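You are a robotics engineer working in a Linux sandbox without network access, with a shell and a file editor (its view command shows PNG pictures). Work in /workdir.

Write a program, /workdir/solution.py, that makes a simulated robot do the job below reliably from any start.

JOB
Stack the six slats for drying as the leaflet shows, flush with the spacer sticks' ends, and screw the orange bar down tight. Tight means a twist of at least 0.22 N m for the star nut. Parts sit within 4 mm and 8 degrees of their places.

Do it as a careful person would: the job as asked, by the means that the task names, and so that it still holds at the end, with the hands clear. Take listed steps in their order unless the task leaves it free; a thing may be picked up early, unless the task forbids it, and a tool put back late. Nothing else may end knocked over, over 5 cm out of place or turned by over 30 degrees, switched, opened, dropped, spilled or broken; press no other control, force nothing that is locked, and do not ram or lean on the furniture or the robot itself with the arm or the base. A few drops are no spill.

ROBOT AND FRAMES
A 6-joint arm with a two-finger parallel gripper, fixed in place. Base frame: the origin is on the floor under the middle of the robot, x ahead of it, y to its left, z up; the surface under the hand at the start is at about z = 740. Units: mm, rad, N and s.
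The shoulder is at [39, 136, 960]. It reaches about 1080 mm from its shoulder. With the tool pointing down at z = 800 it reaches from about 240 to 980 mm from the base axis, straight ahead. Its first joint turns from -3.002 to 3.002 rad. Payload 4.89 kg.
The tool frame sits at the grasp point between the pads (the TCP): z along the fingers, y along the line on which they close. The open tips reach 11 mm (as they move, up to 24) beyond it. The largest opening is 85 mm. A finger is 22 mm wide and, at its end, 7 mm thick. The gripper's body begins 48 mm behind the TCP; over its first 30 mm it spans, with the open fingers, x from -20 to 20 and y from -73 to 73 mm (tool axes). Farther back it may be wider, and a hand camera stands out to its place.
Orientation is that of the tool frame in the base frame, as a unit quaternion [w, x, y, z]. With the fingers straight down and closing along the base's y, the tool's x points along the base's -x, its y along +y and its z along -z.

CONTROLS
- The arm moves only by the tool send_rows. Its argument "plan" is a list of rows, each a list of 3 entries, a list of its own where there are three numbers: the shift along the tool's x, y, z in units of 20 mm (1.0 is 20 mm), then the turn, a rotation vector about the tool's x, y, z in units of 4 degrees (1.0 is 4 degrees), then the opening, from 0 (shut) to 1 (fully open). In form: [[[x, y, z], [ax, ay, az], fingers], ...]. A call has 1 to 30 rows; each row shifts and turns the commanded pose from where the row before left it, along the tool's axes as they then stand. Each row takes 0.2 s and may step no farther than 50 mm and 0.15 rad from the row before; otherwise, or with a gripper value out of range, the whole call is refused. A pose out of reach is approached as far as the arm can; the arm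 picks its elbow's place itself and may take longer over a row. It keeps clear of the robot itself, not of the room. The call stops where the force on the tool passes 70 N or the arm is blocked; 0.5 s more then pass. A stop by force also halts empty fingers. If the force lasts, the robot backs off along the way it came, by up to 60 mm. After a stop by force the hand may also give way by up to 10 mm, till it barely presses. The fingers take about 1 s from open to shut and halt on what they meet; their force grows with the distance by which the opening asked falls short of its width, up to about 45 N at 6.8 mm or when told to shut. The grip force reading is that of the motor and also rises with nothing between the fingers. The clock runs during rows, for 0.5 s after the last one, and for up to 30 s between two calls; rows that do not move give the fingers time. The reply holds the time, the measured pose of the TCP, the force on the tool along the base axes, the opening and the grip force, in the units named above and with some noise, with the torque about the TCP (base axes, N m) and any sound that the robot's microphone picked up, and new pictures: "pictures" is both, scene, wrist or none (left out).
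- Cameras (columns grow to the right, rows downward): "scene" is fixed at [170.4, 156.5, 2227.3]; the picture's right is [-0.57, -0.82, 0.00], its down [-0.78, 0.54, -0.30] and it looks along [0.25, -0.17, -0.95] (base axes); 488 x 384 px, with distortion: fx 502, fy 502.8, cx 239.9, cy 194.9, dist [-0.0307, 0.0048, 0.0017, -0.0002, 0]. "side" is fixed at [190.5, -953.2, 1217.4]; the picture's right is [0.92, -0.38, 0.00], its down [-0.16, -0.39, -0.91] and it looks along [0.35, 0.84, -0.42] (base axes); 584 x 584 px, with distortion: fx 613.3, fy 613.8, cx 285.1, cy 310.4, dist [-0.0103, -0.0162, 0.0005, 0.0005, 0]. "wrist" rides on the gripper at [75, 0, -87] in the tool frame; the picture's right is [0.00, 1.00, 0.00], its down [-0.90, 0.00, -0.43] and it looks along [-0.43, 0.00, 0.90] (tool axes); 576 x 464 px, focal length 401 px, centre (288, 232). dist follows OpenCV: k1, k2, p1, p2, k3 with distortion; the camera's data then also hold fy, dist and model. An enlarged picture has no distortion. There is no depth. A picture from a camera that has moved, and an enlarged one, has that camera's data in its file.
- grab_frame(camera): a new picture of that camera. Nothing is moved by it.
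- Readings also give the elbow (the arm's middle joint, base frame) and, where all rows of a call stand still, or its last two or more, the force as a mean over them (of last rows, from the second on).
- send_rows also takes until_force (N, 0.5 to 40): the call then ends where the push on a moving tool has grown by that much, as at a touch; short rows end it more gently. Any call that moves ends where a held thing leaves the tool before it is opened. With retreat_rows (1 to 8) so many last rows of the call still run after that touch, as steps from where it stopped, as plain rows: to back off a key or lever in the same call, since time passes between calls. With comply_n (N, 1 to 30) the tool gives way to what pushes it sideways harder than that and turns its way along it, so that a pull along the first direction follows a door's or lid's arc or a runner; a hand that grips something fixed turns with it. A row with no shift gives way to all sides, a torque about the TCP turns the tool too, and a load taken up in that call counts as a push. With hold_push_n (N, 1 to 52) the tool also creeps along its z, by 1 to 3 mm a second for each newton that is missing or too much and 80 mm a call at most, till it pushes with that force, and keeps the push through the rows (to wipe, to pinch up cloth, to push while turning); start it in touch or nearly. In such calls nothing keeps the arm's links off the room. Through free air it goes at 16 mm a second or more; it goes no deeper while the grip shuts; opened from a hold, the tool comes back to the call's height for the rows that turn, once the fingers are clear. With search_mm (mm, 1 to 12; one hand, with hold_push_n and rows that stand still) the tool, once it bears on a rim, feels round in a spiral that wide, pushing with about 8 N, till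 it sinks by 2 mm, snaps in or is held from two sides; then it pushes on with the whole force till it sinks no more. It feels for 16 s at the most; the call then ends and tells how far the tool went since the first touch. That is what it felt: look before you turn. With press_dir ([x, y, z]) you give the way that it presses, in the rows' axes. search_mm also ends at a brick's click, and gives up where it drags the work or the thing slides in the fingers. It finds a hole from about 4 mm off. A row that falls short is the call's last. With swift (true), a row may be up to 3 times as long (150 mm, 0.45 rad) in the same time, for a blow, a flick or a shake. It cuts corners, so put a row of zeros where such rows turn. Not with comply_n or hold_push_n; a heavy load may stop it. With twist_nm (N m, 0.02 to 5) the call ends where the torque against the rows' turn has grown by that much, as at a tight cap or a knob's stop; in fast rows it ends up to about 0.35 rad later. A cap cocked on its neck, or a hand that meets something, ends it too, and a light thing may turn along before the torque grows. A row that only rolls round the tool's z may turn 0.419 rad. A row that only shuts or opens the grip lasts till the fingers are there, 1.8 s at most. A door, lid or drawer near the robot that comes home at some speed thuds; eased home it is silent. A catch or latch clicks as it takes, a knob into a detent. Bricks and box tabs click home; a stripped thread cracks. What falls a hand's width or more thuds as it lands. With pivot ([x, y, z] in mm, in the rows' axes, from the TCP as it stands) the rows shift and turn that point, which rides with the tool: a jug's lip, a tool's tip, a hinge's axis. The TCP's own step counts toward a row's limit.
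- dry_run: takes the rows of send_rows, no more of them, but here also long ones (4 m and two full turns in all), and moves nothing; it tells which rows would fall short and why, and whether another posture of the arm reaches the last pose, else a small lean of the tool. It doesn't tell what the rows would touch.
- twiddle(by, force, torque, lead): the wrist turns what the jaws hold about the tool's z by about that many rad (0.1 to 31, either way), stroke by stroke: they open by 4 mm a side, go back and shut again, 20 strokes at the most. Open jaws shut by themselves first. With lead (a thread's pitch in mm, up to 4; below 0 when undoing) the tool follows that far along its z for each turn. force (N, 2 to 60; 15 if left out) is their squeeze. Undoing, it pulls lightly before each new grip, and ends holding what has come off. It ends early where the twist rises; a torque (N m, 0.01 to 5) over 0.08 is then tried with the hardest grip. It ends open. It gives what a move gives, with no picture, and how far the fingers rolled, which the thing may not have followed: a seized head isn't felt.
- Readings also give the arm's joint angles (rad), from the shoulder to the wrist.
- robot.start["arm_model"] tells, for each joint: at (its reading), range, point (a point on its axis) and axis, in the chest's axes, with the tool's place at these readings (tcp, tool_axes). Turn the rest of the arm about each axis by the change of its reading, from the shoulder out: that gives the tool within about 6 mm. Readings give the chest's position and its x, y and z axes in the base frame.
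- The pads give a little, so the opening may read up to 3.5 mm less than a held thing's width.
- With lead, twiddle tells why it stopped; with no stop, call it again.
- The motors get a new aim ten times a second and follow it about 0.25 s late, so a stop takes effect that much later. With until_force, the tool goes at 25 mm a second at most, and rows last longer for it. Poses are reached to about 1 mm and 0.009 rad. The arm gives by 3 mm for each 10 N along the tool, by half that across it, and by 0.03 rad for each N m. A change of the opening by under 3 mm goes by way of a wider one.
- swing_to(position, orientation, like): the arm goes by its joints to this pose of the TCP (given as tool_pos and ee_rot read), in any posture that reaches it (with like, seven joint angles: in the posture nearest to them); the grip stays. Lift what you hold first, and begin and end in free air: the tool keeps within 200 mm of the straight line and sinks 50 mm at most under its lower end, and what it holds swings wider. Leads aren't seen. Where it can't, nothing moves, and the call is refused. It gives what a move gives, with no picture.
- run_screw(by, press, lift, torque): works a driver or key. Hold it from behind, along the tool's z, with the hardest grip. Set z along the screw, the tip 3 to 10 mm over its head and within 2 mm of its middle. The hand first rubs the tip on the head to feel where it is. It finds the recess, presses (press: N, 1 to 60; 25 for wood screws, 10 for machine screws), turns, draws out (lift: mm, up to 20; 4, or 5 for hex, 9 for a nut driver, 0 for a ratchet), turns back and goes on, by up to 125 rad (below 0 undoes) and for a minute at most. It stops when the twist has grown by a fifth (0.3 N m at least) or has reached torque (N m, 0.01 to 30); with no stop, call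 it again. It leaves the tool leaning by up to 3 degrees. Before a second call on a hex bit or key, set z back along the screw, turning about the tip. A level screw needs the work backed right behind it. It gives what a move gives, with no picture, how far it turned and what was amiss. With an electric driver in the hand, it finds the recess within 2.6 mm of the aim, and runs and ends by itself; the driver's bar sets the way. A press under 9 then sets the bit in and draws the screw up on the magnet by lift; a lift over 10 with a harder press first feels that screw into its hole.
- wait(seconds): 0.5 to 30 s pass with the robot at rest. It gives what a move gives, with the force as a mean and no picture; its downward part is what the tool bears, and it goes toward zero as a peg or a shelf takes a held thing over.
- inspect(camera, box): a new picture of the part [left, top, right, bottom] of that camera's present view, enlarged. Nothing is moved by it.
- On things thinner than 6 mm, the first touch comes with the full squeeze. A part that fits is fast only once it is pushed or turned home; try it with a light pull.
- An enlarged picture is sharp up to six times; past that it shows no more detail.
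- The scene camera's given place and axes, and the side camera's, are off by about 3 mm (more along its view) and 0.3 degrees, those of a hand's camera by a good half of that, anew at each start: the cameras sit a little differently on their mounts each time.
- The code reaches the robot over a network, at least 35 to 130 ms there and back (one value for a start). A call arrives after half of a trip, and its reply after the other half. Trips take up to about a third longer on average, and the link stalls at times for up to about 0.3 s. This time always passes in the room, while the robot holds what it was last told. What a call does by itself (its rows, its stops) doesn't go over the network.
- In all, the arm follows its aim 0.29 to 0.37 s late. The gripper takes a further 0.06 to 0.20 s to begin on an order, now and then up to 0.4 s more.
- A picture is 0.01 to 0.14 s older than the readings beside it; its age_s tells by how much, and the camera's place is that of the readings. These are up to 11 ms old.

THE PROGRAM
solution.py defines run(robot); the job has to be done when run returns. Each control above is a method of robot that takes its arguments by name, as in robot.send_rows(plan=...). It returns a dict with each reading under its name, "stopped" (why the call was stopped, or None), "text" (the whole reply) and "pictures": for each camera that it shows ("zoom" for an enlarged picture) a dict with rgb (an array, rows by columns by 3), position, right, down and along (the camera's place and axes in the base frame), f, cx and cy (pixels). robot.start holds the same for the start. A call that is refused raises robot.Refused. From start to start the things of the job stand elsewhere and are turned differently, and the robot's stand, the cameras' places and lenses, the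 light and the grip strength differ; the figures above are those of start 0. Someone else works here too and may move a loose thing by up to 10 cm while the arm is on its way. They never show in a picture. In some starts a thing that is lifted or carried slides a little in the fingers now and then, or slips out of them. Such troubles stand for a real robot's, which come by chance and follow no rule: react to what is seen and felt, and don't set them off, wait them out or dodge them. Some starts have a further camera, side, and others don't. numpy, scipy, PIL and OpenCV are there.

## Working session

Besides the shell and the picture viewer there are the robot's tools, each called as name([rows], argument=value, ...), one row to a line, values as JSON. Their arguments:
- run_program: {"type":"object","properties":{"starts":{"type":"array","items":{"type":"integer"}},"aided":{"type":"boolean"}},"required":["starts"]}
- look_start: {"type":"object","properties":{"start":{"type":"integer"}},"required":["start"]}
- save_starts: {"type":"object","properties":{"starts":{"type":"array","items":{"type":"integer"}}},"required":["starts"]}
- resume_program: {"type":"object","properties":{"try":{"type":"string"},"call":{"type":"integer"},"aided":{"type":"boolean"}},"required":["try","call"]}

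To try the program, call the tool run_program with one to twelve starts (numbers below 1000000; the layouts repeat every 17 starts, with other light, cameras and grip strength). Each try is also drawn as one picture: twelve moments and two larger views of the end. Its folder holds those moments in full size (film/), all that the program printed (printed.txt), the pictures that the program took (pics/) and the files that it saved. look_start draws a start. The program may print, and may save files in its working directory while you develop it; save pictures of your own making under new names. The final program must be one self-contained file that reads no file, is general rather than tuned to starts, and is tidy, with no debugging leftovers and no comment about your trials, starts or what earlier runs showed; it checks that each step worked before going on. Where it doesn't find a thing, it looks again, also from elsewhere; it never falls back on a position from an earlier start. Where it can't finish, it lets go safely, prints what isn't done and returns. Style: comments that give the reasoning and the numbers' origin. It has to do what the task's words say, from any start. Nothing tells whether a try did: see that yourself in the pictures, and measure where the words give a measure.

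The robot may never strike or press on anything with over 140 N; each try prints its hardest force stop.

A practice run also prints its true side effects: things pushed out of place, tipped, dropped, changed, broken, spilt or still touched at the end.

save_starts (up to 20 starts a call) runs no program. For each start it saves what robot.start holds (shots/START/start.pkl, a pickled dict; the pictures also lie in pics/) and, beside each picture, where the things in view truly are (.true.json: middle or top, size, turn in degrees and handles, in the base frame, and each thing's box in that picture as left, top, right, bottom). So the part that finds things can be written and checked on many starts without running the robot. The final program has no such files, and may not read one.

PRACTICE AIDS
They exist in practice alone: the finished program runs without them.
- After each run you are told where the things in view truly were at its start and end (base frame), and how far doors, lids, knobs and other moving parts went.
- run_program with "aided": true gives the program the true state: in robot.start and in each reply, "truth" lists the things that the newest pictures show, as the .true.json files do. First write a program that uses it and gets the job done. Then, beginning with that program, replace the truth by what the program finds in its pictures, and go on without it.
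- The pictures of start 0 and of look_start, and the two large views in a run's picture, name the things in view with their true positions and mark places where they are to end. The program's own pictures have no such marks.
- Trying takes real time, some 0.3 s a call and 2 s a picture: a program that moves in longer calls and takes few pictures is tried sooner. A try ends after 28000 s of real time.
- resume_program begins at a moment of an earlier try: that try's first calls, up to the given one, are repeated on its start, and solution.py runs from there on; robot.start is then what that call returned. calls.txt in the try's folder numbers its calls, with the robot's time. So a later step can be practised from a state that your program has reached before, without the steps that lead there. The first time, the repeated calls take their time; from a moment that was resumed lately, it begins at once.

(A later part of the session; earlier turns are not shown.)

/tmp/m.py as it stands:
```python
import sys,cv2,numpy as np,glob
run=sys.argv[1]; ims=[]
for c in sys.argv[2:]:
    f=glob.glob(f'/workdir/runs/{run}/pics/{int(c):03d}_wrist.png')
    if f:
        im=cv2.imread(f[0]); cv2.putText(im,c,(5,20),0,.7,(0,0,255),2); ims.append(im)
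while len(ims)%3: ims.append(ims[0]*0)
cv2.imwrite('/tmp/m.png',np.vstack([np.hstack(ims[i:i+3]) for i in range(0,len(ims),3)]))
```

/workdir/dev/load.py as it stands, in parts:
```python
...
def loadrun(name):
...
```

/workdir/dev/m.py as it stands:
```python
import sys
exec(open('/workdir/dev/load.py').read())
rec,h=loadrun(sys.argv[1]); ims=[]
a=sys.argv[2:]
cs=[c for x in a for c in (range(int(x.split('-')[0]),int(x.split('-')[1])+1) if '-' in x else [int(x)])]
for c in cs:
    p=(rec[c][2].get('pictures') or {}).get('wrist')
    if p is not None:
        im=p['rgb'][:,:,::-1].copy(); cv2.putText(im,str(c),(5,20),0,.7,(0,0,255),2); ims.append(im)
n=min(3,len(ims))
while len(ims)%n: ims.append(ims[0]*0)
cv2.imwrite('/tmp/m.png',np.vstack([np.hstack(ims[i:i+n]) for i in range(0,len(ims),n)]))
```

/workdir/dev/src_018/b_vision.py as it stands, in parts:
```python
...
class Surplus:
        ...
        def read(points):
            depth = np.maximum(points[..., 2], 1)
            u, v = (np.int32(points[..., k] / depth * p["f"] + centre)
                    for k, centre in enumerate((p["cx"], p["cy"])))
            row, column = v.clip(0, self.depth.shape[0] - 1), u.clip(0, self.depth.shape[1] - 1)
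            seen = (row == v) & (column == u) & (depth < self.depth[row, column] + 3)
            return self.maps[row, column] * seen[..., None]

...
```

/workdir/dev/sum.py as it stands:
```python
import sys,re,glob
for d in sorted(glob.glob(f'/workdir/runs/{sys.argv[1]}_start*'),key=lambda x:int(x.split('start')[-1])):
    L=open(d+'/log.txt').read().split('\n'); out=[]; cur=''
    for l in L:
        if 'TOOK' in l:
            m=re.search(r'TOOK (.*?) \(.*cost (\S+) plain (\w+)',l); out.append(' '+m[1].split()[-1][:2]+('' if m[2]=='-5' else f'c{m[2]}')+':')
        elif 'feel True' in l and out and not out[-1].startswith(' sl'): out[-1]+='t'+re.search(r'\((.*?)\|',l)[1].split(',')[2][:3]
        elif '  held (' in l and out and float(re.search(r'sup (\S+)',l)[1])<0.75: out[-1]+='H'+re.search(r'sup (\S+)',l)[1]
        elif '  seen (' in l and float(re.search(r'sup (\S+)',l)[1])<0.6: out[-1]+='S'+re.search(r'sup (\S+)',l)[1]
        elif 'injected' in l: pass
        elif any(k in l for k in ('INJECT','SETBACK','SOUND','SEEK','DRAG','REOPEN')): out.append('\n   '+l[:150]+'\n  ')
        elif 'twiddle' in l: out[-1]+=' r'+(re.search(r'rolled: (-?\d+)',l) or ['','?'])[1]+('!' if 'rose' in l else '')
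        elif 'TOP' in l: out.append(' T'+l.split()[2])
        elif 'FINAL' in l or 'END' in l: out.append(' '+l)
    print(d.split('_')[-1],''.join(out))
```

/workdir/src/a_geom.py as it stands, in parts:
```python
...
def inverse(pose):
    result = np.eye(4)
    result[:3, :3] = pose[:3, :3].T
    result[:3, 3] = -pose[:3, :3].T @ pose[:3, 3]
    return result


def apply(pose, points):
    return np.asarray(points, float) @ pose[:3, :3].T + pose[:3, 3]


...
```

run_program(starts=[17,18,20,21,23,24,26,28,32,36], aided=true)

```text
start 17: the program ran to its end; ended at 2755 s after 1006 calls; force stops 0; side effects: none; picture: runs/020_start17/film.png
truly, at the start (base frame, mm): fresh sawn slat middle [531.0, 185.0, 747.0], turned 3.0 degrees; fresh sawn slat middle [523.0, -253.0, 747.0], turned 2.0 degrees; spacer stick middle [697.0, 131.0, 747.0], turned -78.0 degrees; spacer stick middle [747.0, -307.0, 747.0], turned -139.0 degrees; fresh sawn slat middle [484.0, 264.0, 747.0], turned 3.0 degrees; fresh sawn slat middle [471.0, -335.0, 747.0], turned -6.0 degrees; spacer stick middle [850.0, 262.0, 747.0], turned 2.0 degrees; spacer stick middle [556.0, -189.0, 747.0], turned -4.0 degrees; fresh sawn slat middle [554.0, 380.0, 747.0], turned 5.0 degrees; fresh sawn slat middle [478.0, -472.0, 747.0], turned -20.0 degrees; press bar middle [446.0, -38.0, 746.0], turned -86.0 degrees; star nut middle [400.0, 111.0, 751.0], turned 38.0 degrees; star nut middle [427.0, -178.0, 751.0], turned 95.0 degrees; leaflet middle [916.0, -12.0, 873.0], turned -92.0 degrees
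truly, at the end (base frame, mm): fresh sawn slat middle [562.0, -34.0, 800.0], turned -91.0 degrees; fresh sawn slat middle [641.0, -36.0, 829.0], turned -90.0 degrees; spacer stick middle [601.0, 50.0, 786.0], turned 180.0 degrees; spacer stick middle [599.0, -120.0, 786.0], turned -180.0 degrees; fresh sawn slat middle [640.0, -36.0, 800.0], turned -90.0 degrees; fresh sawn slat middle [561.0, -35.0, 771.0], turned -90.0 degrees; spacer stick middle [601.0, 49.0, 815.0], turned 0.0 degrees; spacer stick middle [601.0, -119.0, 814.0], turned 1.0 degrees; fresh sawn slat middle [560.0, -36.0, 829.0], turned -90.0 degrees; fresh sawn slat middle [640.0, -35.0, 771.0], turned -90.0 degrees; press bar middle [601.0, -34.0, 842.0], turned -90.0 degrees; star nut middle [600.0, 50.0, 860.0], turned 50.0 degrees; star nut middle [600.0, -120.0, 859.0], turned 72.0 degrees
truly, parts that move: workshop door lever turns from 0 (shut) to 40 (open) degrees: -0 at the start, -0 to -0 on the way, -0 at the end; brown mailer left inner wall turns from 90 (shut) to 0 (open) degrees: 0 at the start, 0 to 0 on the way, 0 at the end; brown mailer left wall top turns from 90 (shut) to 0 (open) degrees: 0 at the start, 0 to 0 on the way, 0 at the end; brown mailer left outer wall turns from 90 (shut) to 0 (open) degrees: 0 at the start, 0 to 0 on the way, 0 at the end; brown mailer left front ear turns from 90 (shut) to 0 (open) degrees: -0 at the start, -0 to -0 on the way, -0 at the end
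Trying again: the fingers did not close on the spacer stick.
Trying again: stopped in row 12: the held thing left the tool.
Trying again: injected.
Trying again: injected.
Trying again: injected.
Trying again: the slat does not go into its place.
Trying again: injected.
Done: the slats are stacked and both star nuts are tight.

start 18: the program ran to its end; ended at 2199 s after 780 calls; force stops 0; side effects: none; picture: runs/020_start18/film.png
truly, at the start (base frame, mm): fresh sawn slat middle [136.0, 688.0, 747.0], turned 43.0 degrees; fresh sawn slat middle [444.0, 379.0, 747.0], turned 47.0 degrees; spacer stick middle [295.0, 906.0, 747.0], turned 129.0 degrees; spacer stick middle [747.0, 442.0, 747.0], turned 110.0 degrees; fresh sawn slat middle [87.0, 766.0, 747.0], turned 52.0 degrees; fresh sawn slat middle [503.0, 330.0, 747.0], turned 46.0 degrees; spacer stick middle [235.0, 849.0, 747.0], turned 131.0 degrees; spacer stick middle [638.0, 490.0, 747.0], turned 57.0 degrees; fresh sawn slat middle [7.0, 824.0, 747.0], turned -128.0 degrees; fresh sawn slat middle [614.0, 228.0, 747.0], turned -95.0 degrees; press bar middle [292.0, 439.0, 746.0], turned -41.0 degrees; star nut middle [186.0, 644.0, 751.0], turned 59.0 degrees; star nut middle [424.0, 730.0, 751.0], turned 45.0 degrees; brown mailer left inner wall middle [788.0, 50.0, 741.0], turned to 0.0 degrees (shut 90.0, open 0.0); brown mailer left wall top middle [815.0, 24.0, 741.0], turned to 0.0 degrees (shut 90.0, open 0.0); brown mailer left front ear middle [782.0, -77.0, 741.0], turned to -0.0 degrees (shut 90.0, open 0.0)
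truly, at the end (base frame, mm): fresh sawn slat middle [406.0, 639.0, 829.0], turned 135.0 degrees; fresh sawn slat middle [408.0, 640.0, 800.0], turned 135.0 degrees; spacer stick middle [438.0, 552.0, 815.0], turned 45.0 degrees; spacer stick middle [438.0, 551.0, 786.0], turned 45.0 degrees; fresh sawn slat middle [408.0, 641.0, 771.0], turned 135.0 degrees; fresh sawn slat middle [351.0, 583.0, 800.0], turned 135.0 degrees; spacer stick middle [318.0, 672.0, 786.0], turned 45.0 degrees; spacer stick middle [318.0, 672.0, 814.0], turned 45.0 degrees; fresh sawn slat middle [350.0, 581.0, 829.0], turned -45.0 degrees; fresh sawn slat middle [350.0, 583.0, 771.0], turned -45.0 degrees; press bar middle [378.0, 611.0, 842.0], turned 135.0 degrees; star nut middle [318.0, 672.0, 859.0], turned 91.0 degrees; star nut middle [395.0, 635.0, 851.0], turned 106.0 degrees; leaflet middle [591.0, 808.0, 873.0], turned -48.0 degrees
truly, parts that move: brown mailer left inner wall turns from 90 (shut) to 0 (open) degrees: 0 at the start, 0 to 0 on the way, 0 at the end; brown mailer left wall top turns from 90 (shut) to 0 (open) degrees: 0 at the start, 0 to 0 on the way, 0 at the end; brown mailer left front ear turns from 90 (shut) to 0 (open) degrees: -0 at the start, -0 to -0 on the way, -0 at the end; brown mailer left lid wing turns from 90 (shut) to 0 (open) degrees: 0 at the start, 0 to 0 on the way, 0 at the end
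Trying again: the fingers met something at the slat.
Trying again: injected.
Trying again: injected.
Trying again: no star nut is to be seen.
Trying again: no star nut is to be seen.
Trying again: no star nut is to be seen.
Trying again: no star nut is to be seen.
Trying again: no star nut is to be seen.
Not finished: no star nut is to be seen. Still to do: star nut.

start 20: the program ran to its end; ended at 2707 s after 840 calls; force stops 0; side effects: none; picture: runs/020_start20/film.png
truly, at the start (base frame, mm): fresh sawn slat middle [336.0, 598.0, 747.0], turned 46.0 degrees; fresh sawn slat middle [633.0, 279.0, 747.0], turned 44.0 degrees; spacer stick middle [495.0, 671.0, 747.0], turned -134.0 degrees; spacer stick middle [772.0, 445.0, 747.0], turned -27.0 degrees; fresh sawn slat middle [265.0, 628.0, 747.0], turned 42.0 degrees; fresh sawn slat middle [691.0, 221.0, 747.0], turned 46.0 degrees; spacer stick middle [411.0, 833.0, 747.0], turned 135.0 degrees; spacer stick middle [891.0, 459.0, 747.0], turned -22.0 degrees; fresh sawn slat middle [236.0, 737.0, 747.0], turned 48.0 degrees; fresh sawn slat middle [765.0, 156.0, 747.0], turned 44.0 degrees; press bar middle [411.0, 392.0, 746.0], turned -50.0 degrees; star nut middle [369.0, 762.0, 751.0], turned -45.0 degrees; star nut middle [601.0, 345.0, 751.0], turned 74.0 degrees
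truly, at the end (base frame, mm): fresh sawn slat middle [527.0, 477.0, 800.0], turned -45.0 degrees; fresh sawn slat middle [584.0, 534.0, 800.0], turned -45.0 degrees; spacer stick middle [495.0, 567.0, 786.0], turned -135.0 degrees; spacer stick middle [496.0, 566.0, 815.0], turned 45.0 degrees; fresh sawn slat middle [527.0, 477.0, 829.0], turned -45.0 degrees; fresh sawn slat middle [583.0, 534.0, 829.0], turned -45.0 degrees; spacer stick middle [616.0, 446.0, 786.0], turned -134.0 degrees; spacer stick middle [616.0, 446.0, 814.0], turned 45.0 degrees; fresh sawn slat middle [527.0, 477.0, 771.0], turned -45.0 degrees; fresh sawn slat middle [583.0, 533.0, 771.0], turned -45.0 degrees; press bar middle [555.0, 505.0, 842.0], turned 135.0 degrees; star nut middle [495.0, 566.0, 860.0], turned 35.0 degrees; star nut middle [615.0, 446.0, 859.0], turned -69.0 degrees
truly, parts that move: workshop door lever turns from 0 (shut) to 40 (open) degrees: -0 at the start, -0 to -0 on the way, -0 at the end; brown mailer left inner wall turns from 90 (shut) to 0 (open) degrees: 0 at the start, 0 to 0 on the way, 0 at the end; brown mailer left wall top turns from 90 (shut) to 0 (open) degrees: 0 at the start, 0 to 0 on the way, 0 at the end; brown mailer left lid wing turns from 90 (shut) to 0 (open) degrees: 0 at the start, 0 to 0 on the way, 0 at the end; brown mailer left front ear turns from 90 (shut) to 0 (open) degrees: -0 at the start, -0 to -0 on the way, -0 at the end
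Trying again: injected.
Trying again: injected.
Trying again: injected.
Trying again: the spacer stick is not where it was.
Trying again: injected.
Done: the slats are stacked and both star nuts are tight.

start 21: the program ran to its end; ended at 2365 s after 872 calls; force stops 0; side effects: none; picture: runs/020_start21/film.png
truly, at the start (base frame, mm): fresh sawn slat middle [329.0, 513.0, 747.0], turned 46.0 degrees; fresh sawn slat middle [601.0, 181.0, 747.0], turned -127.0 degrees; spacer stick middle [413.0, 737.0, 747.0], turned -23.0 degrees; spacer stick middle [668.0, 481.0, 747.0], turned 114.0 degrees; fresh sawn slat middle [243.0, 555.0, 747.0], turned 47.0 degrees; fresh sawn slat middle [706.0, 152.0, 747.0], turned 48.0 degrees; spacer stick middle [474.0, 653.0, 747.0], turned 48.0 degrees; spacer stick middle [897.0, 327.0, 747.0], turned -2.0 degrees; fresh sawn slat middle [202.0, 620.0, 747.0], turned 44.0 degrees; fresh sawn slat middle [896.0, 72.0, 747.0], turned 25.0 degrees; press bar middle [418.0, 318.0, 746.0], turned -43.0 degrees; star nut middle [402.0, 493.0, 751.0], turned -148.0 degrees; star nut middle [671.0, 342.0, 751.0], turned -107.0 degrees; workshop door lever middle [-130.0, 467.0, 1021.0], turned to -0.0 degrees (shut 0.0, open 40.0)
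truly, at the end (base frame, mm): fresh sawn slat middle [526.0, 406.0, 800.0], turned -45.0 degrees; fresh sawn slat middle [583.0, 462.0, 800.0], turned 135.0 degrees; spacer stick middle [495.0, 496.0, 786.0], turned 46.0 degrees; spacer stick middle [496.0, 495.0, 815.0], turned 44.0 degrees; fresh sawn slat middle [526.0, 406.0, 771.0], turned -45.0 degrees; fresh sawn slat middle [584.0, 463.0, 829.0], turned -45.0 degrees; spacer stick middle [616.0, 375.0, 814.0], turned 45.0 degrees; spacer stick middle [616.0, 374.0, 786.0], turned -134.0 degrees; fresh sawn slat middle [527.0, 405.0, 829.0], turned -45.0 degrees; fresh sawn slat middle [584.0, 463.0, 771.0], turned -45.0 degrees; press bar middle [555.0, 436.0, 842.0], turned -45.0 degrees; star nut middle [615.0, 375.0, 859.0], turned 148.0 degrees; star nut middle [495.0, 495.0, 860.0], turned -89.0 degrees; leaflet middle [764.0, 631.0, 873.0], turned -47.0 degrees
truly, parts that move: workshop door lever turns from 0 (shut) to 40 (open) degrees: -0 at the start, -0 to -0 on the way, -0 at the end; brown mailer left inner wall turns from 90 (shut) to 0 (open) degrees: 0 at the start, 0 to 0 on the way, 0 at the end; brown mailer left wall top turns from 90 (shut) to 0 (open) degrees: 0 at the start, 0 to 0 on the way, 0 at the end; brown mailer left back ear turns from 90 (shut) to 0 (open) degrees: 0 at the start, 0 to 0 on the way, 0 at the end; brown mailer left front ear turns from 90 (shut) to 0 (open) degrees: -0 at the start, -0 to -0 on the way, -0 at the end
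Trying again: injected.
Trying again: injected.
Trying again: injected.
Trying again: the slat does not go into its place.
Trying again: injected.
Done: the slats are stacked and both star nuts are tight.

start 23: the program did not end by itself; ended at 786 s after 247 calls; force stops 0; side effects: none; picture: runs/020_start23/film.png
truly, at the start (base frame, mm): fresh sawn slat middle [343.0, 458.0, 747.0], turned 51.0 degrees; fresh sawn slat middle [650.0, 144.0, 747.0], turned 45.0 degrees; spacer stick middle [518.0, 589.0, 747.0], turned -26.0 degrees; spacer stick middle [742.0, 433.0, 747.0], turned 124.0 degrees; fresh sawn slat middle [302.0, 547.0, 747.0], turned 41.0 degrees; fresh sawn slat middle [720.0, 109.0, 747.0], turned 47.0 degrees; spacer stick middle [513.0, 758.0, 747.0], turned 95.0 degrees; spacer stick middle [948.0, 335.0, 747.0], turned -157.0 degrees; fresh sawn slat middle [237.0, 630.0, 747.0], turned -145.0 degrees; fresh sawn slat middle [820.0, 22.0, 747.0], turned -150.0 degrees; press bar middle [487.0, 294.0, 746.0], turned -46.0 degrees; star nut middle [392.0, 397.0, 751.0], turned -97.0 degrees; star nut middle [565.0, 163.0, 751.0], turned 39.0 degrees
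truly, at the end (base frame, mm): fresh sawn slat middle [336.0, 485.0, 747.0], turned -135.0 degrees; fresh sawn slat middle [563.0, 371.0, 771.0], turned -46.0 degrees; spacer stick middle [518.0, 589.0, 747.0], turned -26.0 degrees; spacer stick middle [742.0, 433.0, 747.0], turned 124.0 degrees; fresh sawn slat middle [620.0, 428.0, 771.0], turned -45.0 degrees; fresh sawn slat middle [720.0, 109.0, 747.0], turned 47.0 degrees; spacer stick middle [513.0, 758.0, 747.0], turned 95.0 degrees; spacer stick middle [948.0, 335.0, 747.0], turned -157.0 degrees; fresh sawn slat middle [237.0, 630.0, 747.0], turned -145.0 degrees; fresh sawn slat middle [820.0, 22.0, 747.0], turned -150.0 degrees; press bar middle [487.0, 294.0, 746.0], turned -46.0 degrees; star nut middle [392.0, 397.0, 751.0], turned -97.0 degrees; star nut middle [574.0, 168.0, 751.0], turned 45.0 degrees
truly, parts that move: workshop door lever turns from 0 (shut) to 40 (open) degrees: -0 at the start, -0 to -0 on the way, -0 at the end; brown mailer left inner wall turns from 90 (shut) to 0 (open) degrees: 0 at the start, 0 to 0 on the way, 0 at the end; brown mailer left wall top turns from 90 (shut) to 0 (open) degrees: 0 at the start, 0 to 0 on the way, 0 at the end; brown mailer left front ear turns from 90 (shut) to 0 (open) degrees: -0 at the start, -0 to -0 on the way, -0 at the end
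Trying again: injected.
Trying again: injected.

start 24: the program ran to its end; ended at 2883 s after 937 calls; force stops 0; side effects: none; picture: runs/020_start24/film.png
truly, at the start (base frame, mm): fresh sawn slat middle [361.0, 477.0, 747.0], turned 48.0 degrees; fresh sawn slat middle [643.0, 167.0, 747.0], turned 44.0 degrees; spacer stick middle [487.0, 595.0, 747.0], turned -48.0 degrees; spacer stick middle [815.0, 352.0, 747.0], turned -71.0 degrees; fresh sawn slat middle [297.0, 553.0, 747.0], turned 46.0 degrees; fresh sawn slat middle [706.0, 107.0, 747.0], turned -140.0 degrees; spacer stick middle [635.0, 557.0, 747.0], turned -56.0 degrees; spacer stick middle [924.0, 263.0, 747.0], turned 82.0 degrees; fresh sawn slat middle [285.0, 665.0, 747.0], turned 36.0 degrees; fresh sawn slat middle [827.0, 43.0, 747.0], turned 29.0 degrees; press bar middle [466.0, 279.0, 746.0], turned -44.0 degrees; star nut middle [381.0, 401.0, 751.0], turned -44.0 degrees; star nut middle [537.0, 160.0, 751.0], turned 53.0 degrees
truly, at the end (base frame, mm): fresh sawn slat middle [619.0, 427.0, 829.0], turned -45.0 degrees; fresh sawn slat middle [562.0, 371.0, 829.0], turned -45.0 degrees; spacer stick middle [531.0, 460.0, 814.0], turned -135.0 degrees; spacer stick middle [651.0, 340.0, 786.0], turned -135.0 degrees; fresh sawn slat middle [563.0, 371.0, 771.0], turned -45.0 degrees; fresh sawn slat middle [563.0, 372.0, 800.0], turned 135.0 degrees; spacer stick middle [531.0, 460.0, 786.0], turned -136.0 degrees; spacer stick middle [650.0, 339.0, 815.0], turned -135.0 degrees; fresh sawn slat middle [619.0, 428.0, 771.0], turned -45.0 degrees; fresh sawn slat middle [618.0, 428.0, 800.0], turned -45.0 degrees; press bar middle [591.0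, 399.0, 842.0], turned -45.0 degrees; star nut middle [650.0, 340.0, 859.0], turned -122.0 degrees; star nut middle [530.0, 460.0, 859.0], turned -33.0 degrees
truly, parts that move: workshop door lever turns from 0 (shut) to 40 (open) degrees: -0 at the start, -0 to -0 on the way, -0 at the end; brown mailer left inner wall turns from 90 (shut) to 0 (open) degrees: 0 at the start, 0 to 0 on the way, 0 at the end; brown mailer left wall top turns from 90 (shut) to 0 (open) degrees: 0 at the start, 0 to 0 on the way, 0 at the end; brown mailer left front ear turns from 90 (shut) to 0 (open) degrees: -0 at the start, -0 to -0 on the way, -0 at the end; brown mailer left lid wing turns from 90 (shut) to 0 (open) degrees: 0 at the start, 0 to 0 on the way, 0 at the end; brown mailer left outer wall turns from 90 (shut) to 0 (open) degrees: 0 at the start, 0 to 0 on the way, 0 at the end
Trying again: injected.
Trying again: injected.
Trying again: injected.
Trying again: no star nut is to be seen.
Trying again: injected.
Trying again: no star nut is to be seen.
Done: the slats are stacked and both star nuts are tight.

start 26: the program did not end by itself; ended at 1213 s after 501 calls; force stops 0; side effects: none; picture: runs/020_start26/film.png
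truly, at the start (base frame, mm): fresh sawn slat middle [548.0, 82.0, 747.0], turned 4.0 degrees; fresh sawn slat middle [518.0, -309.0, 747.0], turned 2.0 degrees; spacer stick middle [704.0, 194.0, 747.0], turned -93.0 degrees; spacer stick middle [738.0, -229.0, 747.0], turned -108.0 degrees; fresh sawn slat middle [519.0, 197.0, 747.0], turned 1.0 degrees; fresh sawn slat middle [545.0, -382.0, 747.0], turned 1.0 degrees; spacer stick middle [814.0, 282.0, 747.0], turned 4.0 degrees; spacer stick middle [746.0, -377.0, 747.0], turned -87.0 degrees; fresh sawn slat middle [593.0, 319.0, 747.0], turned 170.0 degrees; fresh sawn slat middle [581.0, -497.0, 747.0], turned -12.0 degrees; press bar middle [483.0, -87.0, 746.0], turned -95.0 degrees; star nut middle [762.0, 74.0, 751.0], turned 8.0 degrees; star nut middle [566.0, -232.0, 751.0], turned -174.0 degrees
truly, at the end (base frame, mm): fresh sawn slat middle [689.0, -87.0, 771.0], turned -90.0 degrees; fresh sawn slat middle [689.0, -85.0, 800.0], turned -90.0 degrees; spacer stick middle [651.0, 0.0, 786.0], turned 0.0 degrees; spacer stick middle [651.0, -171.0, 786.0], turned 0.0 degrees; fresh sawn slat middle [690.0, -86.0, 829.0], turned -90.0 degrees; fresh sawn slat middle [610.0, -85.0, 829.0], turned -90.0 degrees; spacer stick middle [650.0, -171.0, 815.0], turned 0.0 degrees; spacer stick middle [651.0, 0.0, 815.0], turned 0.0 degrees; fresh sawn slat middle [609.0, -85.0, 800.0], turned 90.0 degrees; fresh sawn slat middle [609.0, -85.0, 771.0], turned -90.0 degrees; press bar middle [649.0, -85.0, 843.0], turned 90.0 degrees; star nut middle [650.0, 0.0, 859.0], turned -17.0 degrees; star nut middle [602.0, -258.0, 751.0], turned -141.0 degrees; leaflet middle [932.0, -34.0, 873.0], turned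 -92.0 degrees
truly, parts that move: workshop door lever turns from 0 (shut) to 40 (open) degrees: -0 at the start, -0 to -0 on the way, -0 at the end; brown mailer left inner wall turns from 90 (shut) to 0 (open) degrees: 0 at the start, 0 to 0 on the way, 0 at the end; brown mailer left wall top turns from 90 (shut) to 0 (open) degrees: 0 at the start, 0 to 0 on the way, 0 at the end; brown mailer left outer wall turns from 90 (shut) to 0 (open) degrees: 0 at the start, 0 to 0 on the way, 0 at the end; brown mailer left front ear turns from 90 (shut) to 0 (open) degrees: -0 at the start, -0 to -0 on the way, -0 at the end
Trying again: injected.

start 28: the program did not end by itself; ended at 975 s after 357 calls; force stops 0; side effects: none; picture: runs/020_start28/film.png
truly, at the start (base frame, mm): fresh sawn slat middle [366.0, 484.0, 747.0], turned 65.0 degrees; fresh sawn slat middle [627.0, 220.0, 747.0], turned 39.0 degrees; spacer stick middle [537.0, 615.0, 747.0], turned -179.0 degrees; spacer stick middle [790.0, 272.0, 747.0], turned -47.0 degrees; fresh sawn slat middle [278.0, 589.0, 747.0], turned 50.0 degrees; fresh sawn slat middle [677.0, 151.0, 747.0], turned 43.0 degrees; spacer stick middle [487.0, 750.0, 747.0], turned 44.0 degrees; spacer stick middle [880.0, 373.0, 747.0], turned 38.0 degrees; fresh sawn slat middle [370.0, 829.0, 747.0], turned 48.0 degrees; fresh sawn slat middle [739.0, 85.0, 747.0], turned 50.0 degrees; press bar middle [460.0, 293.0, 746.0], turned -53.0 degrees; star nut middle [151.0, 608.0, 751.0], turned -63.0 degrees; star nut middle [791.0, 29.0, 751.0], turned 83.0 degrees
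truly, at the end (base frame, mm): 
truly, parts that move: workshop door lever turns from 0 (shut) to 40 (open) degrees: -0 at the start, -0 to -0 on the way, -0 at the end; brown mailer left inner wall turns from 90 (shut) to 0 (open) degrees: 0 at the start, 0 to 0 on the way, 0 at the end; brown mailer left wall top turns from 90 (shut) to 0 (open) degrees: 0 at the start, 0 to 0 on the way, 0 at the end; brown mailer left outer wall turns from 90 (shut) to 0 (open) degrees: 0 at the start, 0 to 0 on the way, 0 at the end; brown mailer left front ear turns from 90 (shut) to 0 (open) degrees: -0 at the start, -0 to -0 on the way, -0 at the end
Trying again: injected.
Trying again: injected.
Trying again: injected.

start 32: the program ran to its end; ended at 2808 s after 970 calls; force stops 0; side effects: none; picture: runs/020_start32/film.png
truly, at the start (base frame, mm): fresh sawn slat middle [501.0, -360.0, 747.0], turned -40.0 degrees; fresh sawn slat middle [197.0, -583.0, 747.0], turned -42.0 degrees; spacer stick middle [605.0, -231.0, 747.0], turned -43.0 degrees; spacer stick middle [374.0, -723.0, 747.0], turned -124.0 degrees; fresh sawn slat middle [519.0, -239.0, 747.0], turned -43.0 degrees; fresh sawn slat middle [96.0, -664.0, 747.0], turned -37.0 degrees; spacer stick middle [732.0, -374.0, 747.0], turned 178.0 degrees; spacer stick middle [244.0, -884.0, 747.0], turned 33.0 degrees; fresh sawn slat middle [629.0, -148.0, 747.0], turned -51.0 degrees; fresh sawn slat middle [61.0, -769.0, 747.0], turned 138.0 degrees; press bar middle [263.0, -423.0, 746.0], turned -146.0 degrees; star nut middle [541.0, -577.0, 751.0], turned 155.0 degrees; star nut middle [439.0, -607.0, 751.0], turned -136.0 degrees
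truly, at the end (base frame, mm): fresh sawn slat middle [427.0, -548.0, 829.0], turned -135.0 degrees; fresh sawn slat middle [370.0, -492.0, 800.0], turned -135.0 degrees; spacer stick middle [459.0, -459.0, 814.0], turned -46.0 degrees; spacer stick middle [339.0, -580.0, 815.0], turned 135.0 degrees; fresh sawn slat middle [370.0, -492.0, 771.0], turned -135.0 degrees; fresh sawn slat middle [427.0, -548.0, 800.0], turned -135.0 degrees; spacer stick middle [340.0, -580.0, 786.0], turned 135.0 degrees; spacer stick middle [460.0, -460.0, 786.0], turned -45.0 degrees; fresh sawn slat middle [371.0, -491.0, 829.0], turned -135.0 degrees; fresh sawn slat middle [427.0, -548.0, 771.0], turned 45.0 degrees; press bar middle [400.0, -519.0, 842.0], turned 45.0 degrees; star nut middle [460.0, -460.0, 859.0], turned 47.0 degrees; star nut middle [339.0, -580.0, 859.0], turned -98.0 degrees
truly, parts that move: workshop door lever turns from 0 (shut) to 40 (open) degrees: -0 at the start, -0 to -0 on the way, -0 at the end; brown mailer left inner wall turns from 90 (shut) to 0 (open) degrees: 0 at the start, 0 to 0 on the way, 0 at the end; brown mailer left wall top turns from 90 (shut) to 0 (open) degrees: 0 at the start, 0 to 0 on the way, 0 at the end; brown mailer left outer wall turns from 90 (shut) to 0 (open) degrees: 0 at the start, 0 to 0 on the way, 0 at the end; brown mailer left lid wing turns from 90 (shut) to 0 (open) degrees: 0 at the start, 0 to 0 on the way, 0 at the end
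Trying again: the fingers did not close on the spacer stick.
Trying again: injected.
Trying again: injected.
Trying again: injected.
Trying again: injected.
Done: the slats are stacked and both star nuts are tight.

start 36: the program ran to its end; ended at 2140 s after 713 calls; force stops 0; side effects: none; picture: runs/020_start36/film.png
truly, at the start (base frame, mm): fresh sawn slat middle [757.0, -13.0, 747.0], turned -52.0 degrees; fresh sawn slat middle [459.0, -324.0, 747.0], turned -42.0 degrees; spacer stick middle [971.0, -134.0, 747.0], turned -146.0 degrees; spacer stick middle [608.0, -566.0, 747.0], turned -43.0 degrees; fresh sawn slat middle [815.0, 43.0, 747.0], turned -45.0 degrees; fresh sawn slat middle [418.0, -393.0, 747.0], turned -45.0 degrees; spacer stick middle [843.0, -265.0, 747.0], turned 29.0 degrees; spacer stick middle [626.0, -527.0, 747.0], turned 136.0 degrees; fresh sawn slat middle [865.0, 145.0, 747.0], turned 152.0 degrees; fresh sawn slat middle [390.0, -577.0, 747.0], turned -22.0 degrees; press bar middle [596.0, -101.0, 746.0], turned -127.0 degrees; star nut middle [735.0, -344.0, 751.0], turned 137.0 degrees; star nut middle [557.0, -318.0, 751.0], turned 77.0 degrees
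truly, at the end (base frame, mm): fresh sawn slat middle [654.0, -208.0, 800.0], turned 45.0 degrees; fresh sawn slat middle [711.0, -265.0, 829.0], turned 45.0 degrees; spacer stick middle [743.0, -177.0, 786.0], turned -45.0 degrees; spacer stick middle [742.0, -177.0, 815.0], turned -45.0 degrees; fresh sawn slat middle [654.0, -208.0, 771.0], turned -135.0 degrees; fresh sawn slat middle [655.0, -209.0, 829.0], turned 45.0 degrees; spacer stick middle [623.0, -297.0, 786.0], turned -45.0 degrees; spacer stick middle [623.0, -297.0, 814.0], turned 135.0 degrees; fresh sawn slat middle [710.0, -265.0, 771.0], turned -135.0 degrees; fresh sawn slat middle [710.0, -265.0, 800.0], turned 45.0 degrees; press bar middle [682.0, -237.0, 842.0], turned 45.0 degrees; star nut middle [742.0, -177.0, 860.0], turned -170.0 degrees; star nut middle [622.0, -297.0, 859.0], turned -100.0 degrees
truly, parts that move: workshop door lever turns from 0 (shut) to 40 (open) degrees: -0 at the start, -0 to -0 on the way, -0 at the end; brown mailer left inner wall turns from 90 (shut) to 0 (open) degrees: 0 at the start, 0 to 0 on the way, 0 at the end; brown mailer left wall top turns from 90 (shut) to 0 (open) degrees: 0 at the start, 0 to 0 on the way, 0 at the end; brown mailer left front ear turns from 90 (shut) to 0 (open) degrees: -0 at the start, -0 to -0 on the way, -0 at the end; brown mailer left lid wing turns from 90 (shut) to 0 (open) degrees: 0 at the start, 0 to 0 on the way, 0 at the end
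Trying again: injected.
Trying again: injected.
Trying again: injected.
Done: the slats are stacked and both star nuts are tight.
```

```bash
cd /workdir; free -m; nproc; for s in 23 26 28; do echo == $s; ls -la runs/020_start$s | head -12; tail -3 runs/020_start$s/log.txt | cut -c1-200; tail -2 runs/020_start$s/calls.txt; tail -3 runs/020_start$s/printed.txt; done; dmesg 2>/dev/null | tail -5; cat /sys/fs/cgroup/memory.max /sys/fs/cgroup/memory.events 2>/dev/null
```

```text
               total        used        free      shared  buff/cache   available
Mem:            3991         355        3622          13         246        3636
Swap:              0           0           0
2
== 23
total 1336
drwxr-xr-x  4 agent agent    4096 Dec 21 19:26 .
drwxr-xr-x 71 agent agent    4096 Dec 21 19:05 ..
-rw-r--r--  1 agent agent    5292 Jan  1  1970 calls.txt
drwxr-xr-x  2 agent agent    4096 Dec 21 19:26 film
-rw-r--r--  1 agent agent 1231444 Jan  1  1970 film.png
-rw-r--r--  1 agent agent    4118 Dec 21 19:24 log.txt
drwxr-xr-x  2 agent agent    4096 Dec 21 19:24 pics
-rw-r--r--  1 agent agent      48 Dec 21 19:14 printed.txt
-rw-r--r--  1 agent agent   97649 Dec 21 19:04 solution.py
[771]   let go (1.3,-40.2,764.1|[ 0.1  0.2 -0.4])
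[776]   seen (-2.6,40.5,764.0|[0.  0.  0.1]) sup 0.68 truth-est [ 3.3  0.3 -0.5] yaw -0.1 tilt 0 call 242
[776]   seen (1.2,-40.0,764.0|[ 0.   0.  -0.6]) sup 0.90 truth-est [-0.4  0.2 -0.5] yaw -0.4 tilt 0 call 242
246 784.6 s send_rows
247 785.6 s send_rows
Trying again: injected.
Trying again: injected.
== 26
total 1340
drwxr-xr-x  4 agent agent    4096 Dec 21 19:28 .
drwxr-xr-x 71 agent agent    4096 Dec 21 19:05 ..
-rw-r--r--  1 agent agent   10919 Jan  1  1970 calls.txt
drwxr-xr-x  2 agent agent    4096 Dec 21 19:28 film
-rw-r--r--  1 agent agent 1215553 Jan  1  1970 film.png
-rw-r--r--  1 agent agent   13058 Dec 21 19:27 log.txt
drwxr-xr-x  2 agent agent   12288 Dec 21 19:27 pics
-rw-r--r--  1 agent agent      24 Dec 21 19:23 printed.txt
-rw-r--r--  1 agent agent   97649 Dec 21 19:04 solution.py
[1176]   drift (-5.1,0.8,2.8|[0.  0.1 0.3])
[1184]   round [-288.5  428.   753.1] 0
[1213]   round [173.2 -47.5 752.7] 4
500 1211.6 s send_rows
501 1213.1 s send_rows
Trying again: injected.
== 28
total 1400
drwxr-xr-x  4 agent agent    4096 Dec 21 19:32 .
drwxr-xr-x 71 agent agent    4096 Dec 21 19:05 ..
-rw-r--r--  1 agent agent    7709 Jan  1  1970 calls.txt
drwxr-xr-x  2 agent agent    4096 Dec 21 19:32 film
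-rw-r--r--  1 agent agent 1290063 Jan  1  1970 film.png
-rw-r--r--  1 agent agent    7440 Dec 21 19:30 log.txt
drwxr-xr-x  2 agent agent   12288 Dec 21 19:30 pics
-rw-r--r--  1 agent agent      72 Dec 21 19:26 printed.txt
-rw-r--r--  1 agent agent   97649 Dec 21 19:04 solution.py
[863] SETBACK in place injected call 323 (33.5,15.9,913.3|[-21.7 178.5  -0.1])
[888]   round [ 33.5  15.9 913.3] 4
[975]   round [ 33.4  14.9 796.8] 4
356 973.8 s send_rows
357 974.7 s send_rows
Trying again: injected.
Trying again: injected.
Trying again: injected.
```

```bash
cd /workdir; python3 dev/sum.py 020 | cut -c1-190
```

```text
start17 
   [156] SEEK star nut True (143.3,-172.9,740.0|[0.  0.  5.2]) 0.89 truth-est [-0.7 -1.   0. ] yaw -0.2 tilt 0 call 42
   sl: sl: st:
   [360] SETBACK in take the fingers did not close on the spacer stick call 137 (253.7,168.3,767.2|[163.9 -74.2   0.1])
   st:
   [452] SETBACK in place stopped in row 12: the held thing left the tool call 174 (161.0,57.7,912.4|[-144.9  106.4    0.1])
   st:t863t858t779 sl: sl:
   [683] INJECT slat (49.9,-47.9,909.7|[-33.2 176.7  -0.3])
  
   [793] SEEK slat True (84.0,-51.8,792.9|[ 0.9  0.2 35. ]) 0.87 truth-est [-0.4  0.1 -0.4] yaw -0.0 tilt 0 call 320
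   sl: sl: stc32:t740 st:
   [1014] INJECT spacer stick (-208.5,97.7,907.0|[ 128.4 -125.8    0.4])
  
   [1125] SEEK spacer stick True (-278.2,117.4,750.8|[ 58.  -82.3 -84.4]) 0.82 truth-est [-0.3 -0.2 -0. ] yaw -0.3 tilt 90 call 452
   stc115:t747 st:
   [1307] INJECT spacer stick (-140.6,65.9,911.1|[ 127.2 -127.3    0.1])
   st:t862t807 stc32:t741 st:t862t862t808 sl: slc11:
   [1656] SETBACK in place the slat does not go into its place call 679 (12.7,-39.1,853.8|[  0.1 179.8   0.1])
  t743 sl: ba:
   [1804] INJECT press bar (-17.1,0.6,911.5|[   0.2 -179.8   -0. ])
  
   [1914] SEEK press bar True (9.9,-133.5,743.5|[ 3.2 -0.  -0. ]) 0.95 truth-est [-0.3 -0.9 -0.5] yaw -0.0 tilt 3 call 785
  
   [1965] REOPEN slat 822.0 (1.1,-36.9,822.0|[0.  0.  0.9])
   sl: ba:t862t850t847t842t840t839t838t837 T0.3 T0.1 nu:t862 r17 r15 r4! nu:t862 r18 r15 r4! r0! T0.0 r0! T-0.5 [2755] END [2755] FINAL n 13 xy,z,yaw [1.8 1.  1.1]
start18  sl: sl: st: st:t862t861t779 sl:
   [398] SETBACK in take the fingers met something at the slat call 190 (286.4,-110.1,773.6|[ 128.6 -125.9    0. ])
   sl: st:t839t808 stc30:t746 st:t863t807 slc-3: slc8: ba:t847t836t836 T0.1 T0.1 nu:
   [957] INJECT star nut (-125.4,-61.8,910.2|[-114.   139.1    0.1])
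   nu:t863 r18 r15 r5! nuc49:t740 nu:
   [1308] INJECT star nut (31.0,12.6,918.8|[-117.4  136.3    0.1])
  
   [1455] SEEK star nut False call 582
  
   [1479] SETBACK in advance no star nut is to be seen call 583 (-78.8,65.5,940.7|[126.8 127.4   0.1])
  
   [1637] SEEK star nut False call 628
  
   [1637] SETBACK in advance no star nut is to be seen call 628 (-109.5,152.5,939.5|[127.7 126.8   0.2])
  
   [1772] SEEK star nut False call 661
  
   [1772] SETBACK in advance no star nut is to be seen call 661 (-108.4,168.6,940.0|[127.5 127.    0.2])
  
   [1921] SEEK star nut False call 701
  
   [1921] SETBACK in advance no star nut is to be seen call 701 (287.6,190.9,940.5|[127.6 126.7  -0.3])
  
   [2046] SEEK star nut False call 738
  
   [2046] SETBACK in advance no star nut is to be seen call 738 (91.1,149.1,940.2|[180.   -0.7   0.4])
  
   [2195] SEEK star nut False call 778
  
   [2195] SETBACK in advance no star nut is to be seen call 778 (277.6,187.6,940.7|[127.7 126.8   0.1])
   [2198] END [2198] FINAL n 13 xy,z,yaw [94.6  9.   0.1]
start20  sl: sl: st:
   [206] INJECT spacer stick (-84.8,29.0,911.0|[-127.3  127.2    0.1])
  
   [318] SEEK spacer stick True (-43.7,56.5,789.9|[ 61.7 -79.1 -79.6]) 0.84 truth-est [0.4 0.  0. ] yaw 0.1 tilt 90 call 124
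   stc115:t747
   [490] SEEK spacer stick True (389.3,-60.4,751.2|[ 61.2 -79.5 -80.2]) 0.88 truth-est [-0.3 -0.4 -0.2] yaw -0.2 tilt 90 call 171
   stc115:t747 st:t839 st:t779 sl: sl:
   [811] INJECT slat (-48.7,-54.5,910.7|[-22.7 178.4  -0.3])
  
   [893] SEEK slat True (-58.2,-81.0,760.1|[53.1  0.6  1.2]) 0.92 truth-est [-0.3 -0.5  0.4] yaw -0.2 tilt 53 call 340
   slc13: sl: st:
   [1164] INJECT spacer stick (-14.2,19.2,909.0|[-124.5  129.8   -0.1])
  
   [1305] SEEK spacer stick True (44.2,-15.5,808.0|[ 1.   0.7 89.5]) 0.83 truth-est [-0.3 -0.4  0. ] yaw 0.6 tilt 180 call 450
   st:t740 st:t808 stc38:t740
   [1586] SETBACK in take the spacer stick is not where it was call 546 (270.6,120.0,940.5|[127.4 127.    0.1])
   st:t808 sl: sl: ba:t836t837 T0.2 T-0.0 nu:
   [1972] INJECT star nut (-135.6,10.9,909.7|[  71.2 -165.2   -0.3])
  
   [2078] SEEK star nut True (-328.9,180.4,747.4|[   3.1  -76.6 -160.5]) 0.85 truth-est [0.4 0.2 0.7] yaw -11.7 tilt 52 call 725
   nuc95:t742 nu:t856 r17 r15 r4! nu:H0.70t862 r18 r15 r4! r0! T-0.0 r0! T-0.6 [2706] END [2706] FINAL n 13 xy,z,yaw [1.3 1.  1.1]
start21  sl: sl: st: st:t839t779 sl: sl:
   [427] INJECT slat (-188.5,-78.6,910.2|[-68.5 166.4   0.1])
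   sl: st:
   [563] INJECT spacer stick (-110.3,48.5,909.6|[-127.6  126.8    0.3])
   st:t840t808 stc30:t740 st:
   [752] INJECT spacer stick (83.8,28.8,910.2|[ 127.  -127.3   -0.1])
  
   [864] SEEK spacer stick True (28.3,19.1,808.5|[ 0.9  0.8 86.8]) 0.86 truth-est [-0.5 -0.1 -0.5] yaw 0.3 tilt 180 call 382
   st:t740 st:t860t841t810t809 sl: sl:
   [1166] SETBACK in place the slat does not go into its place call 518 (10.7,-40.5,847.9|[ -0.6 178.4   0.1])
  t751 sl: ba:
   [1311] INJECT press bar (-17.4,-0.1,909.3|[  -0.2 -180.    -0.2])
  
   [1421] SEEK press bar True (-5.0,-119.8,775.0|[31.8 -0.  -0.1]) 0.95 truth-est [-0.  -0.2 -1.1] yaw 0.2 tilt 32 call 618
   ba:t741
   [1567] REOPEN slat 822.0 (0.7,-29.9,822.0|[0.  0.  0.1])
   sl: ba:t862t839t837t837 T0.2 T0.0 nuc38:t740 nu:t856 r17 r15 r4! nuc38:t740 nu:t860 r18 r15 r4! r0! T0.1 r0! T-0.6 [2364] END [2364] FINAL n 13 xy,z,yaw [1.6 1.  1.1]
start23  sl: sl:
   [165] INJECT slat (0.3,-40.4,909.7|[  -0.1 -179.9    0.1])
  
   [279] SEEK slat True (8.6,-63.4,759.5|[   5.5    0.4 -161.1]) 0.9 truth-est [-0.3 -0.4 -0. ] yaw 0.2 tilt 4 call 97
   sl: sl:
   [439] INJECT slat (137.3,-100.8,910.0|[  83.5 -159.3   -0.1])
  
   [554] SEEK slat True (169.9,-113.1,754.8|[-3.9  6.7 66.1]) 0.96 truth-est [-0.6 -0.4  0.7] yaw -0.3 tilt 7 call 186
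  
   [704] SEEK star nut False call 213
   sl:
start24  sl: sl: st:
   [224] INJECT spacer stick (-84.5,28.4,910.4|[ 126.9 -127.5    0.1])
  
   [339] SEEK spacer stick True (-87.3,96.8,781.4|[64.9 52.5 39.7]) 0.91 truth-est [-0.4 -0.3 -0.5] yaw 0.1 tilt 82 call 136
   stc115:t747 st:
   [488] INJECT spacer stick (23.7,52.3,910.0|[-81.8 160.3  -0.2])
  
   [602] SEEK spacer stick True (31.7,39.5,779.2|[   0.2   -0.2 -104.7]) 0.84 truth-est [-0.   0.  -0.2] yaw -0.3 tilt 180 call 223
   st:t740 st: st:t863t863t839t778 sl: sl: st:t808 st:t863t839t808 sl: sl: ba:t838t835t835 T0.3 T0.1 nu:
   [1335] INJECT star nut (-84.3,1.5,911.5|[  89.5 -156.    -0.3])
  
   [1491] SEEK star nut False call 596
   nu:t863 r17 r15 r5!
   [1716] SETBACK in advance no star nut is to be seen call 624 (-86.1,0.3,910.0|[  23.1 -178.4    1.4])
  
   [1827] SEEK star nut True (-43.6,45.9,859.6|[ 142.1 -109.3   -0.8]) 0.81 truth-est [-0.4  0.  -0.6] yaw 0.1 tilt 180 call 657
   nuc167:t755
   [2003] SEEK star nut True (-183.7,80.2,756.3|[ 28.7 107.5 112.1]) 0.7 truth-est [-0.3  0.1 -0.8] yaw -0.7 tilt 90 call 706
   nuc86:t744 nu:
   [2150] INJECT star nut (84.0,-0.5,915.7|[  89.6 -156.1   -0. ])
  
   [2309] SEEK star nut False call 798
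  
   [2313] SETBACK in advance no star nut is to be seen call 799 (98.2,183.2,940.2|[-127.3 -127.1    0.1])
  
   [2490] SEEK star nut True (29.3,26.5,853.4|[  2.1 126.1 125.1]) 0.64 truth-est [-0.3  1.3 -0.3] yaw -0.4 tilt 90 call 847
   nuc86:t743 nu:t856 r18 r15 r3! r0! T-0.4 r0! T-0.3 [2883] END [2883] FINAL n 13 xy,z,yaw [1.1 1.  1. ]
start26  sl: sl: st:t842t841 st:t779 sl: sl:
   [462] REOPEN slat 793.0 (13.7,38.1,793.0|[0.  0.  0.2])
   sl: st:t841t839t807 st:t808 sl: sl: ba:t839t837t837 T0.2 T0.1 nu:H0.64t863 r17 r15 r5! nu:
   [1125] INJECT star nut (96.2,-15.6,916.7|[  99.2 -150.1    0.4])
  
start28  sl: sl: st:
   [216] INJECT spacer stick (-154.4,96.0,909.0|[-126.8  127.7   -0.2])
  
   [324] SEEK spacer stick True (-212.0,120.1,751.1|[  32.  -107.7 -109.6]) 0.81 truth-est [ 0.1 -1.1 -0.2] yaw 0.2 tilt 90 call 130
   stc115:t747 st:
   [491] INJECT spacer stick (130.0,41.1,910.0|[-62.2 168.7   0.1])
  
   [604] SEEK spacer stick True (191.5,72.0,743.1|[ 2.5  3.2 17.2]) 0.86  call 220
   st: st:t839t779 sl:
   [863] INJECT slat (33.5,15.9,913.3|[-21.7 178.5  -0.1])
  
start32  sl: sl:
   [205] SETBACK in take the fingers did not close on the spacer stick call 91 (190.6,131.0,770.2|[-17.2 179.1  -0.2])
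   st: st:t779 sl: sl: st:t839t808 st:t808 slc40: sl: slc82: sl:
   [791] INJECT slat (-147.0,-61.0,909.1|[  53.4 -171.8   -0.2])
  
   [877] REOPEN slat 822.0 (4.6,42.0,822.0|[ 0.   0.  -2.6])
   sl: sl: ba:
   [1053] INJECT press bar (10.1,-73.1,910.5|[ 107.5 -144.3   -0.2])
  
   [1170] SEEK press bar True (4.3,-104.6,799.2|[ 28.9 -28.8  86.6]) 0.97 truth-est [-0.  -0.1 -0. ] yaw -0.0 tilt 37 call 536
   ba:
   [1227] INJECT press bar (206.9,-136.9,916.0|[-124.2  125.1    6.1])
  
   [1316] SEEK press bar True (164.1,-74.3,743.6|[ 2.4  1.7 67.1]) 0.95 truth-est [ 0.4  0.5 -0.6] yaw -0.2 tilt 3 call 583
  
   [1380] REOPEN slat 822.0 (-0.0,-32.5,822.0|[0.  0.  2.3])
   sl: bac25:t742 ba:t836t836 T0.2 T0.0 nu:
   [1756] INJECT star nut (-75.2,55.8,911.6|[-160.6   80.9    0.1])
  
   [1880] SEEK star nut True (-211.7,100.6,763.5|[ 50.6 172.1   1.9]) 0.86 truth-est [ 0.3 -0.2 -1.5] yaw -0.3 tilt 180 call 773
   nuc167:t756
   [2085] SEEK star nut True (-187.5,91.0,756.5|[68.3 68.2 68.5]) 0.78 truth-est [ 1.4  0.4 -0.7] yaw 0.8 tilt 90 call 830
   nuc104:t744 nu:H0.65t862 r18 r15 r5! nuc49:t740 nu:t856 r18 r15 r3! r0! T-0.4 r0! T-0.4 [2807] END [2807] FINAL n 13 xy,z,yaw [1.6 1.  1.1]
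start36  sl: sl:
   [161] INJECT slat (-111.6,-64.2,910.0|[171.6 -53.6   0. ])
  
   [271] SEEK slat True (-169.6,-95.6,754.6|[ 0.5  2.2 -2. ]) 0.9 truth-est [ 0.   0.7 -0.1] yaw -0.2 tilt 178 call 98
   sl: st: st:t839t779 sl: sl:H0.69 stc-3:t808 st:t807 sl: sl: ba:t837t837 T0.2 T0.1 nuc49:t740 nu:
   [1038] INJECT star nut (58.5,65.6,911.2|[-179.2   15.7   -0.5])
  
   [1153] SEEK star nut True (-113.1,133.1,763.4|[ 45.2 173.4   1.5]) 0.76 truth-est [ 0.1 -0.1 -1.4] yaw 0.1 tilt 180 call 484
   nuc185:t762 nu:t856 r18 r15 r3! nuc60:t740 nu:
   [1567] INJECT star nut (135.9,-11.8,917.0|[-118.9  135.     0.1])
  
   [1682] SEEK star nut True (186.2,-29.1,756.6|[74.8 59.6 59.1]) 0.8 truth-est [ 1.  -0.1 -0.6] yaw -0.9 tilt 90 call 618
   nuc77:t739 nu:H0.70t856 r15 r15 r7! r0! T0.0 r0! T-0.5 [2140] END [2140] FINAL n 13 xy,z,yaw [1.3 1.  0.2]
```

```bash
cd /workdir; grep -n "round\|SEEK\|INJECT" runs/020_start18/log.txt | tail -32 | cut -c1-100; grep -n "round\|SEEK\|INJECT" runs/020_start24/log.txt | tail -26 | cut -c1-130; python3 dev/m.py 020_start18 545-556; python3 - <<'E'
exec(open('/workdir/dev/load.py').read())
rec,h=loadrun('020_start18')
print(apply(inverse(h.frame),[395,635,851]))
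print([c for c in range(530,590) if rec[c][2].get('pictures')])
E
```

```text
132:[978]   round [-125.4  -61.8  910.2] 4
149:[1308] INJECT star nut (31.0,12.6,918.8|[-117.4  136.3    0.1])
151:[1328]   round [ 31.   12.6 918.8] 4
152:[1361]   round [-207.5  427.2  753. ] 0
153:[1414]   round [-93.4 209.3 779.2] 4
154:[1455]   round [ -8.6  35.2 849.1] 4
155:[1455] SEEK star nut False call 582
158:[1503]   round [-78.8  65.5 940.7] 4
162:[1587]   round [-204.6  218.3  831.7] 4
163:[1616]   round [-206.3  283.9  781.7] 2
164:[1637]   round [-108.9  210.8  786.2] 4
165:[1637] SEEK star nut False call 628
168:[1686]   round [-109.5  152.5  939.5] 4
174:[1718]   round [-215.4  359.7  806.4] 0
175:[1718]   round [-203.4  419.8  757.2] 0
176:[1772]   round [-107.2  228.3  763.3] 4
177:[1772] SEEK star nut False call 661
180:[1798]   round [-108.4  168.6  940. ] 4
182:[1831]   round [-206.8  424.5  755.1] 0
183:[1881]   round [-209.   278.4  781.7] 3
184:[1921]   round [158.1 211.  752.6] 4
185:[1921] SEEK star nut False call 701
188:[1948]   round [287.6 190.9 940.5] 4
192:[1980]   round [-205.8  436.7  740.6] 0
193:[2028]   round [ 61.4 217.1 753.7] 3
194:[2046]   round [ 60.5 150.  840.3] 3
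195:[2046] SEEK star nut False call 738
198:[2087]   round [ 91.1 149.1 940.2] 4
201:[2119]   round [-204.9  421.4  757.7] 0
202:[2168]   round [-110.   231.1  765. ] 3
203:[2195]   round [149.  207.8 760.8] 4
204:[2195] SEEK star nut False call 778
148:[1362]   round [-84.3   1.5 911.5] 4
151:[1395]   round [-223.   408.7  766.2] 0
152:[1450]   round [ 52.8 167.2 847.9] 4
153:[1491]   round [-112.8  219.1  772.9] 4
154:[1491] SEEK star nut False call 596
168:[1740]   round [-86.1   0.3 910. ] 4
169:[1773]   round [-220.6  430.   752.3] 0
170:[1827]   round [-43.7  46.  848.6] 4
171:[1827] SEEK star nut True (-43.6,45.9,859.6|[ 142.1 -109.3   -0.8]) 0.81 truth-est [-0.4  0.  -0.6] yaw 0.1 tilt 180 call 657
176:[1915]   round [-179.1   90.3  760.3] 4
177:[1949]   round [-217.7  429.4  752.9] 0
178:[2003]   round [-178.2   89.7  756.5] 4
179:[2003] SEEK star nut True (-183.7,80.2,756.3|[ 28.7 107.5 112.1]) 0.7 truth-est [-0.3  0.1 -0.8] yaw -0.7 tilt 90 call 706
184:[2088]   round [-211.1   90.4  754.8] 4
187:[2150] INJECT star nut (84.0,-0.5,915.7|[  89.6 -156.1   -0. ])
189:[2177]   round [ 84.   -0.5 915.7] 4
190:[2210]   round [-230.6  422.8  755.4] 0
191:[2264]   round [143.1 203.7 821.8] 4
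192:[2309]   round [ 98.  242.3 771.5] 4
193:[2309] SEEK star nut False call 798
196:[2338]   round [ 98.2 183.2 940.2] 4
198:[2425]   round [ 29.6  43.5 847.5] 4
199:[2462]   round [ 40.6 292.1 839.5] 3
200:[2490]   round [ 59.2 230.7 753.3] 4
201:[2490] SEEK star nut True (29.3,26.5,853.4|[  2.1 126.1 125.1]) 0.64 truth-est [-0.3  1.3 -0.3] yaw -0.4 tilt 90 call 847
206:[2561]   round [  27.3 -150.   753.9] 4
[ -5.07  28.91 851.  ]
[544, 546, 548, 550, 552, 554, 556, 558, 560, 562, 564, 567, 569, 571, 573, 576, 578, 580, 582, 587, 589]
```

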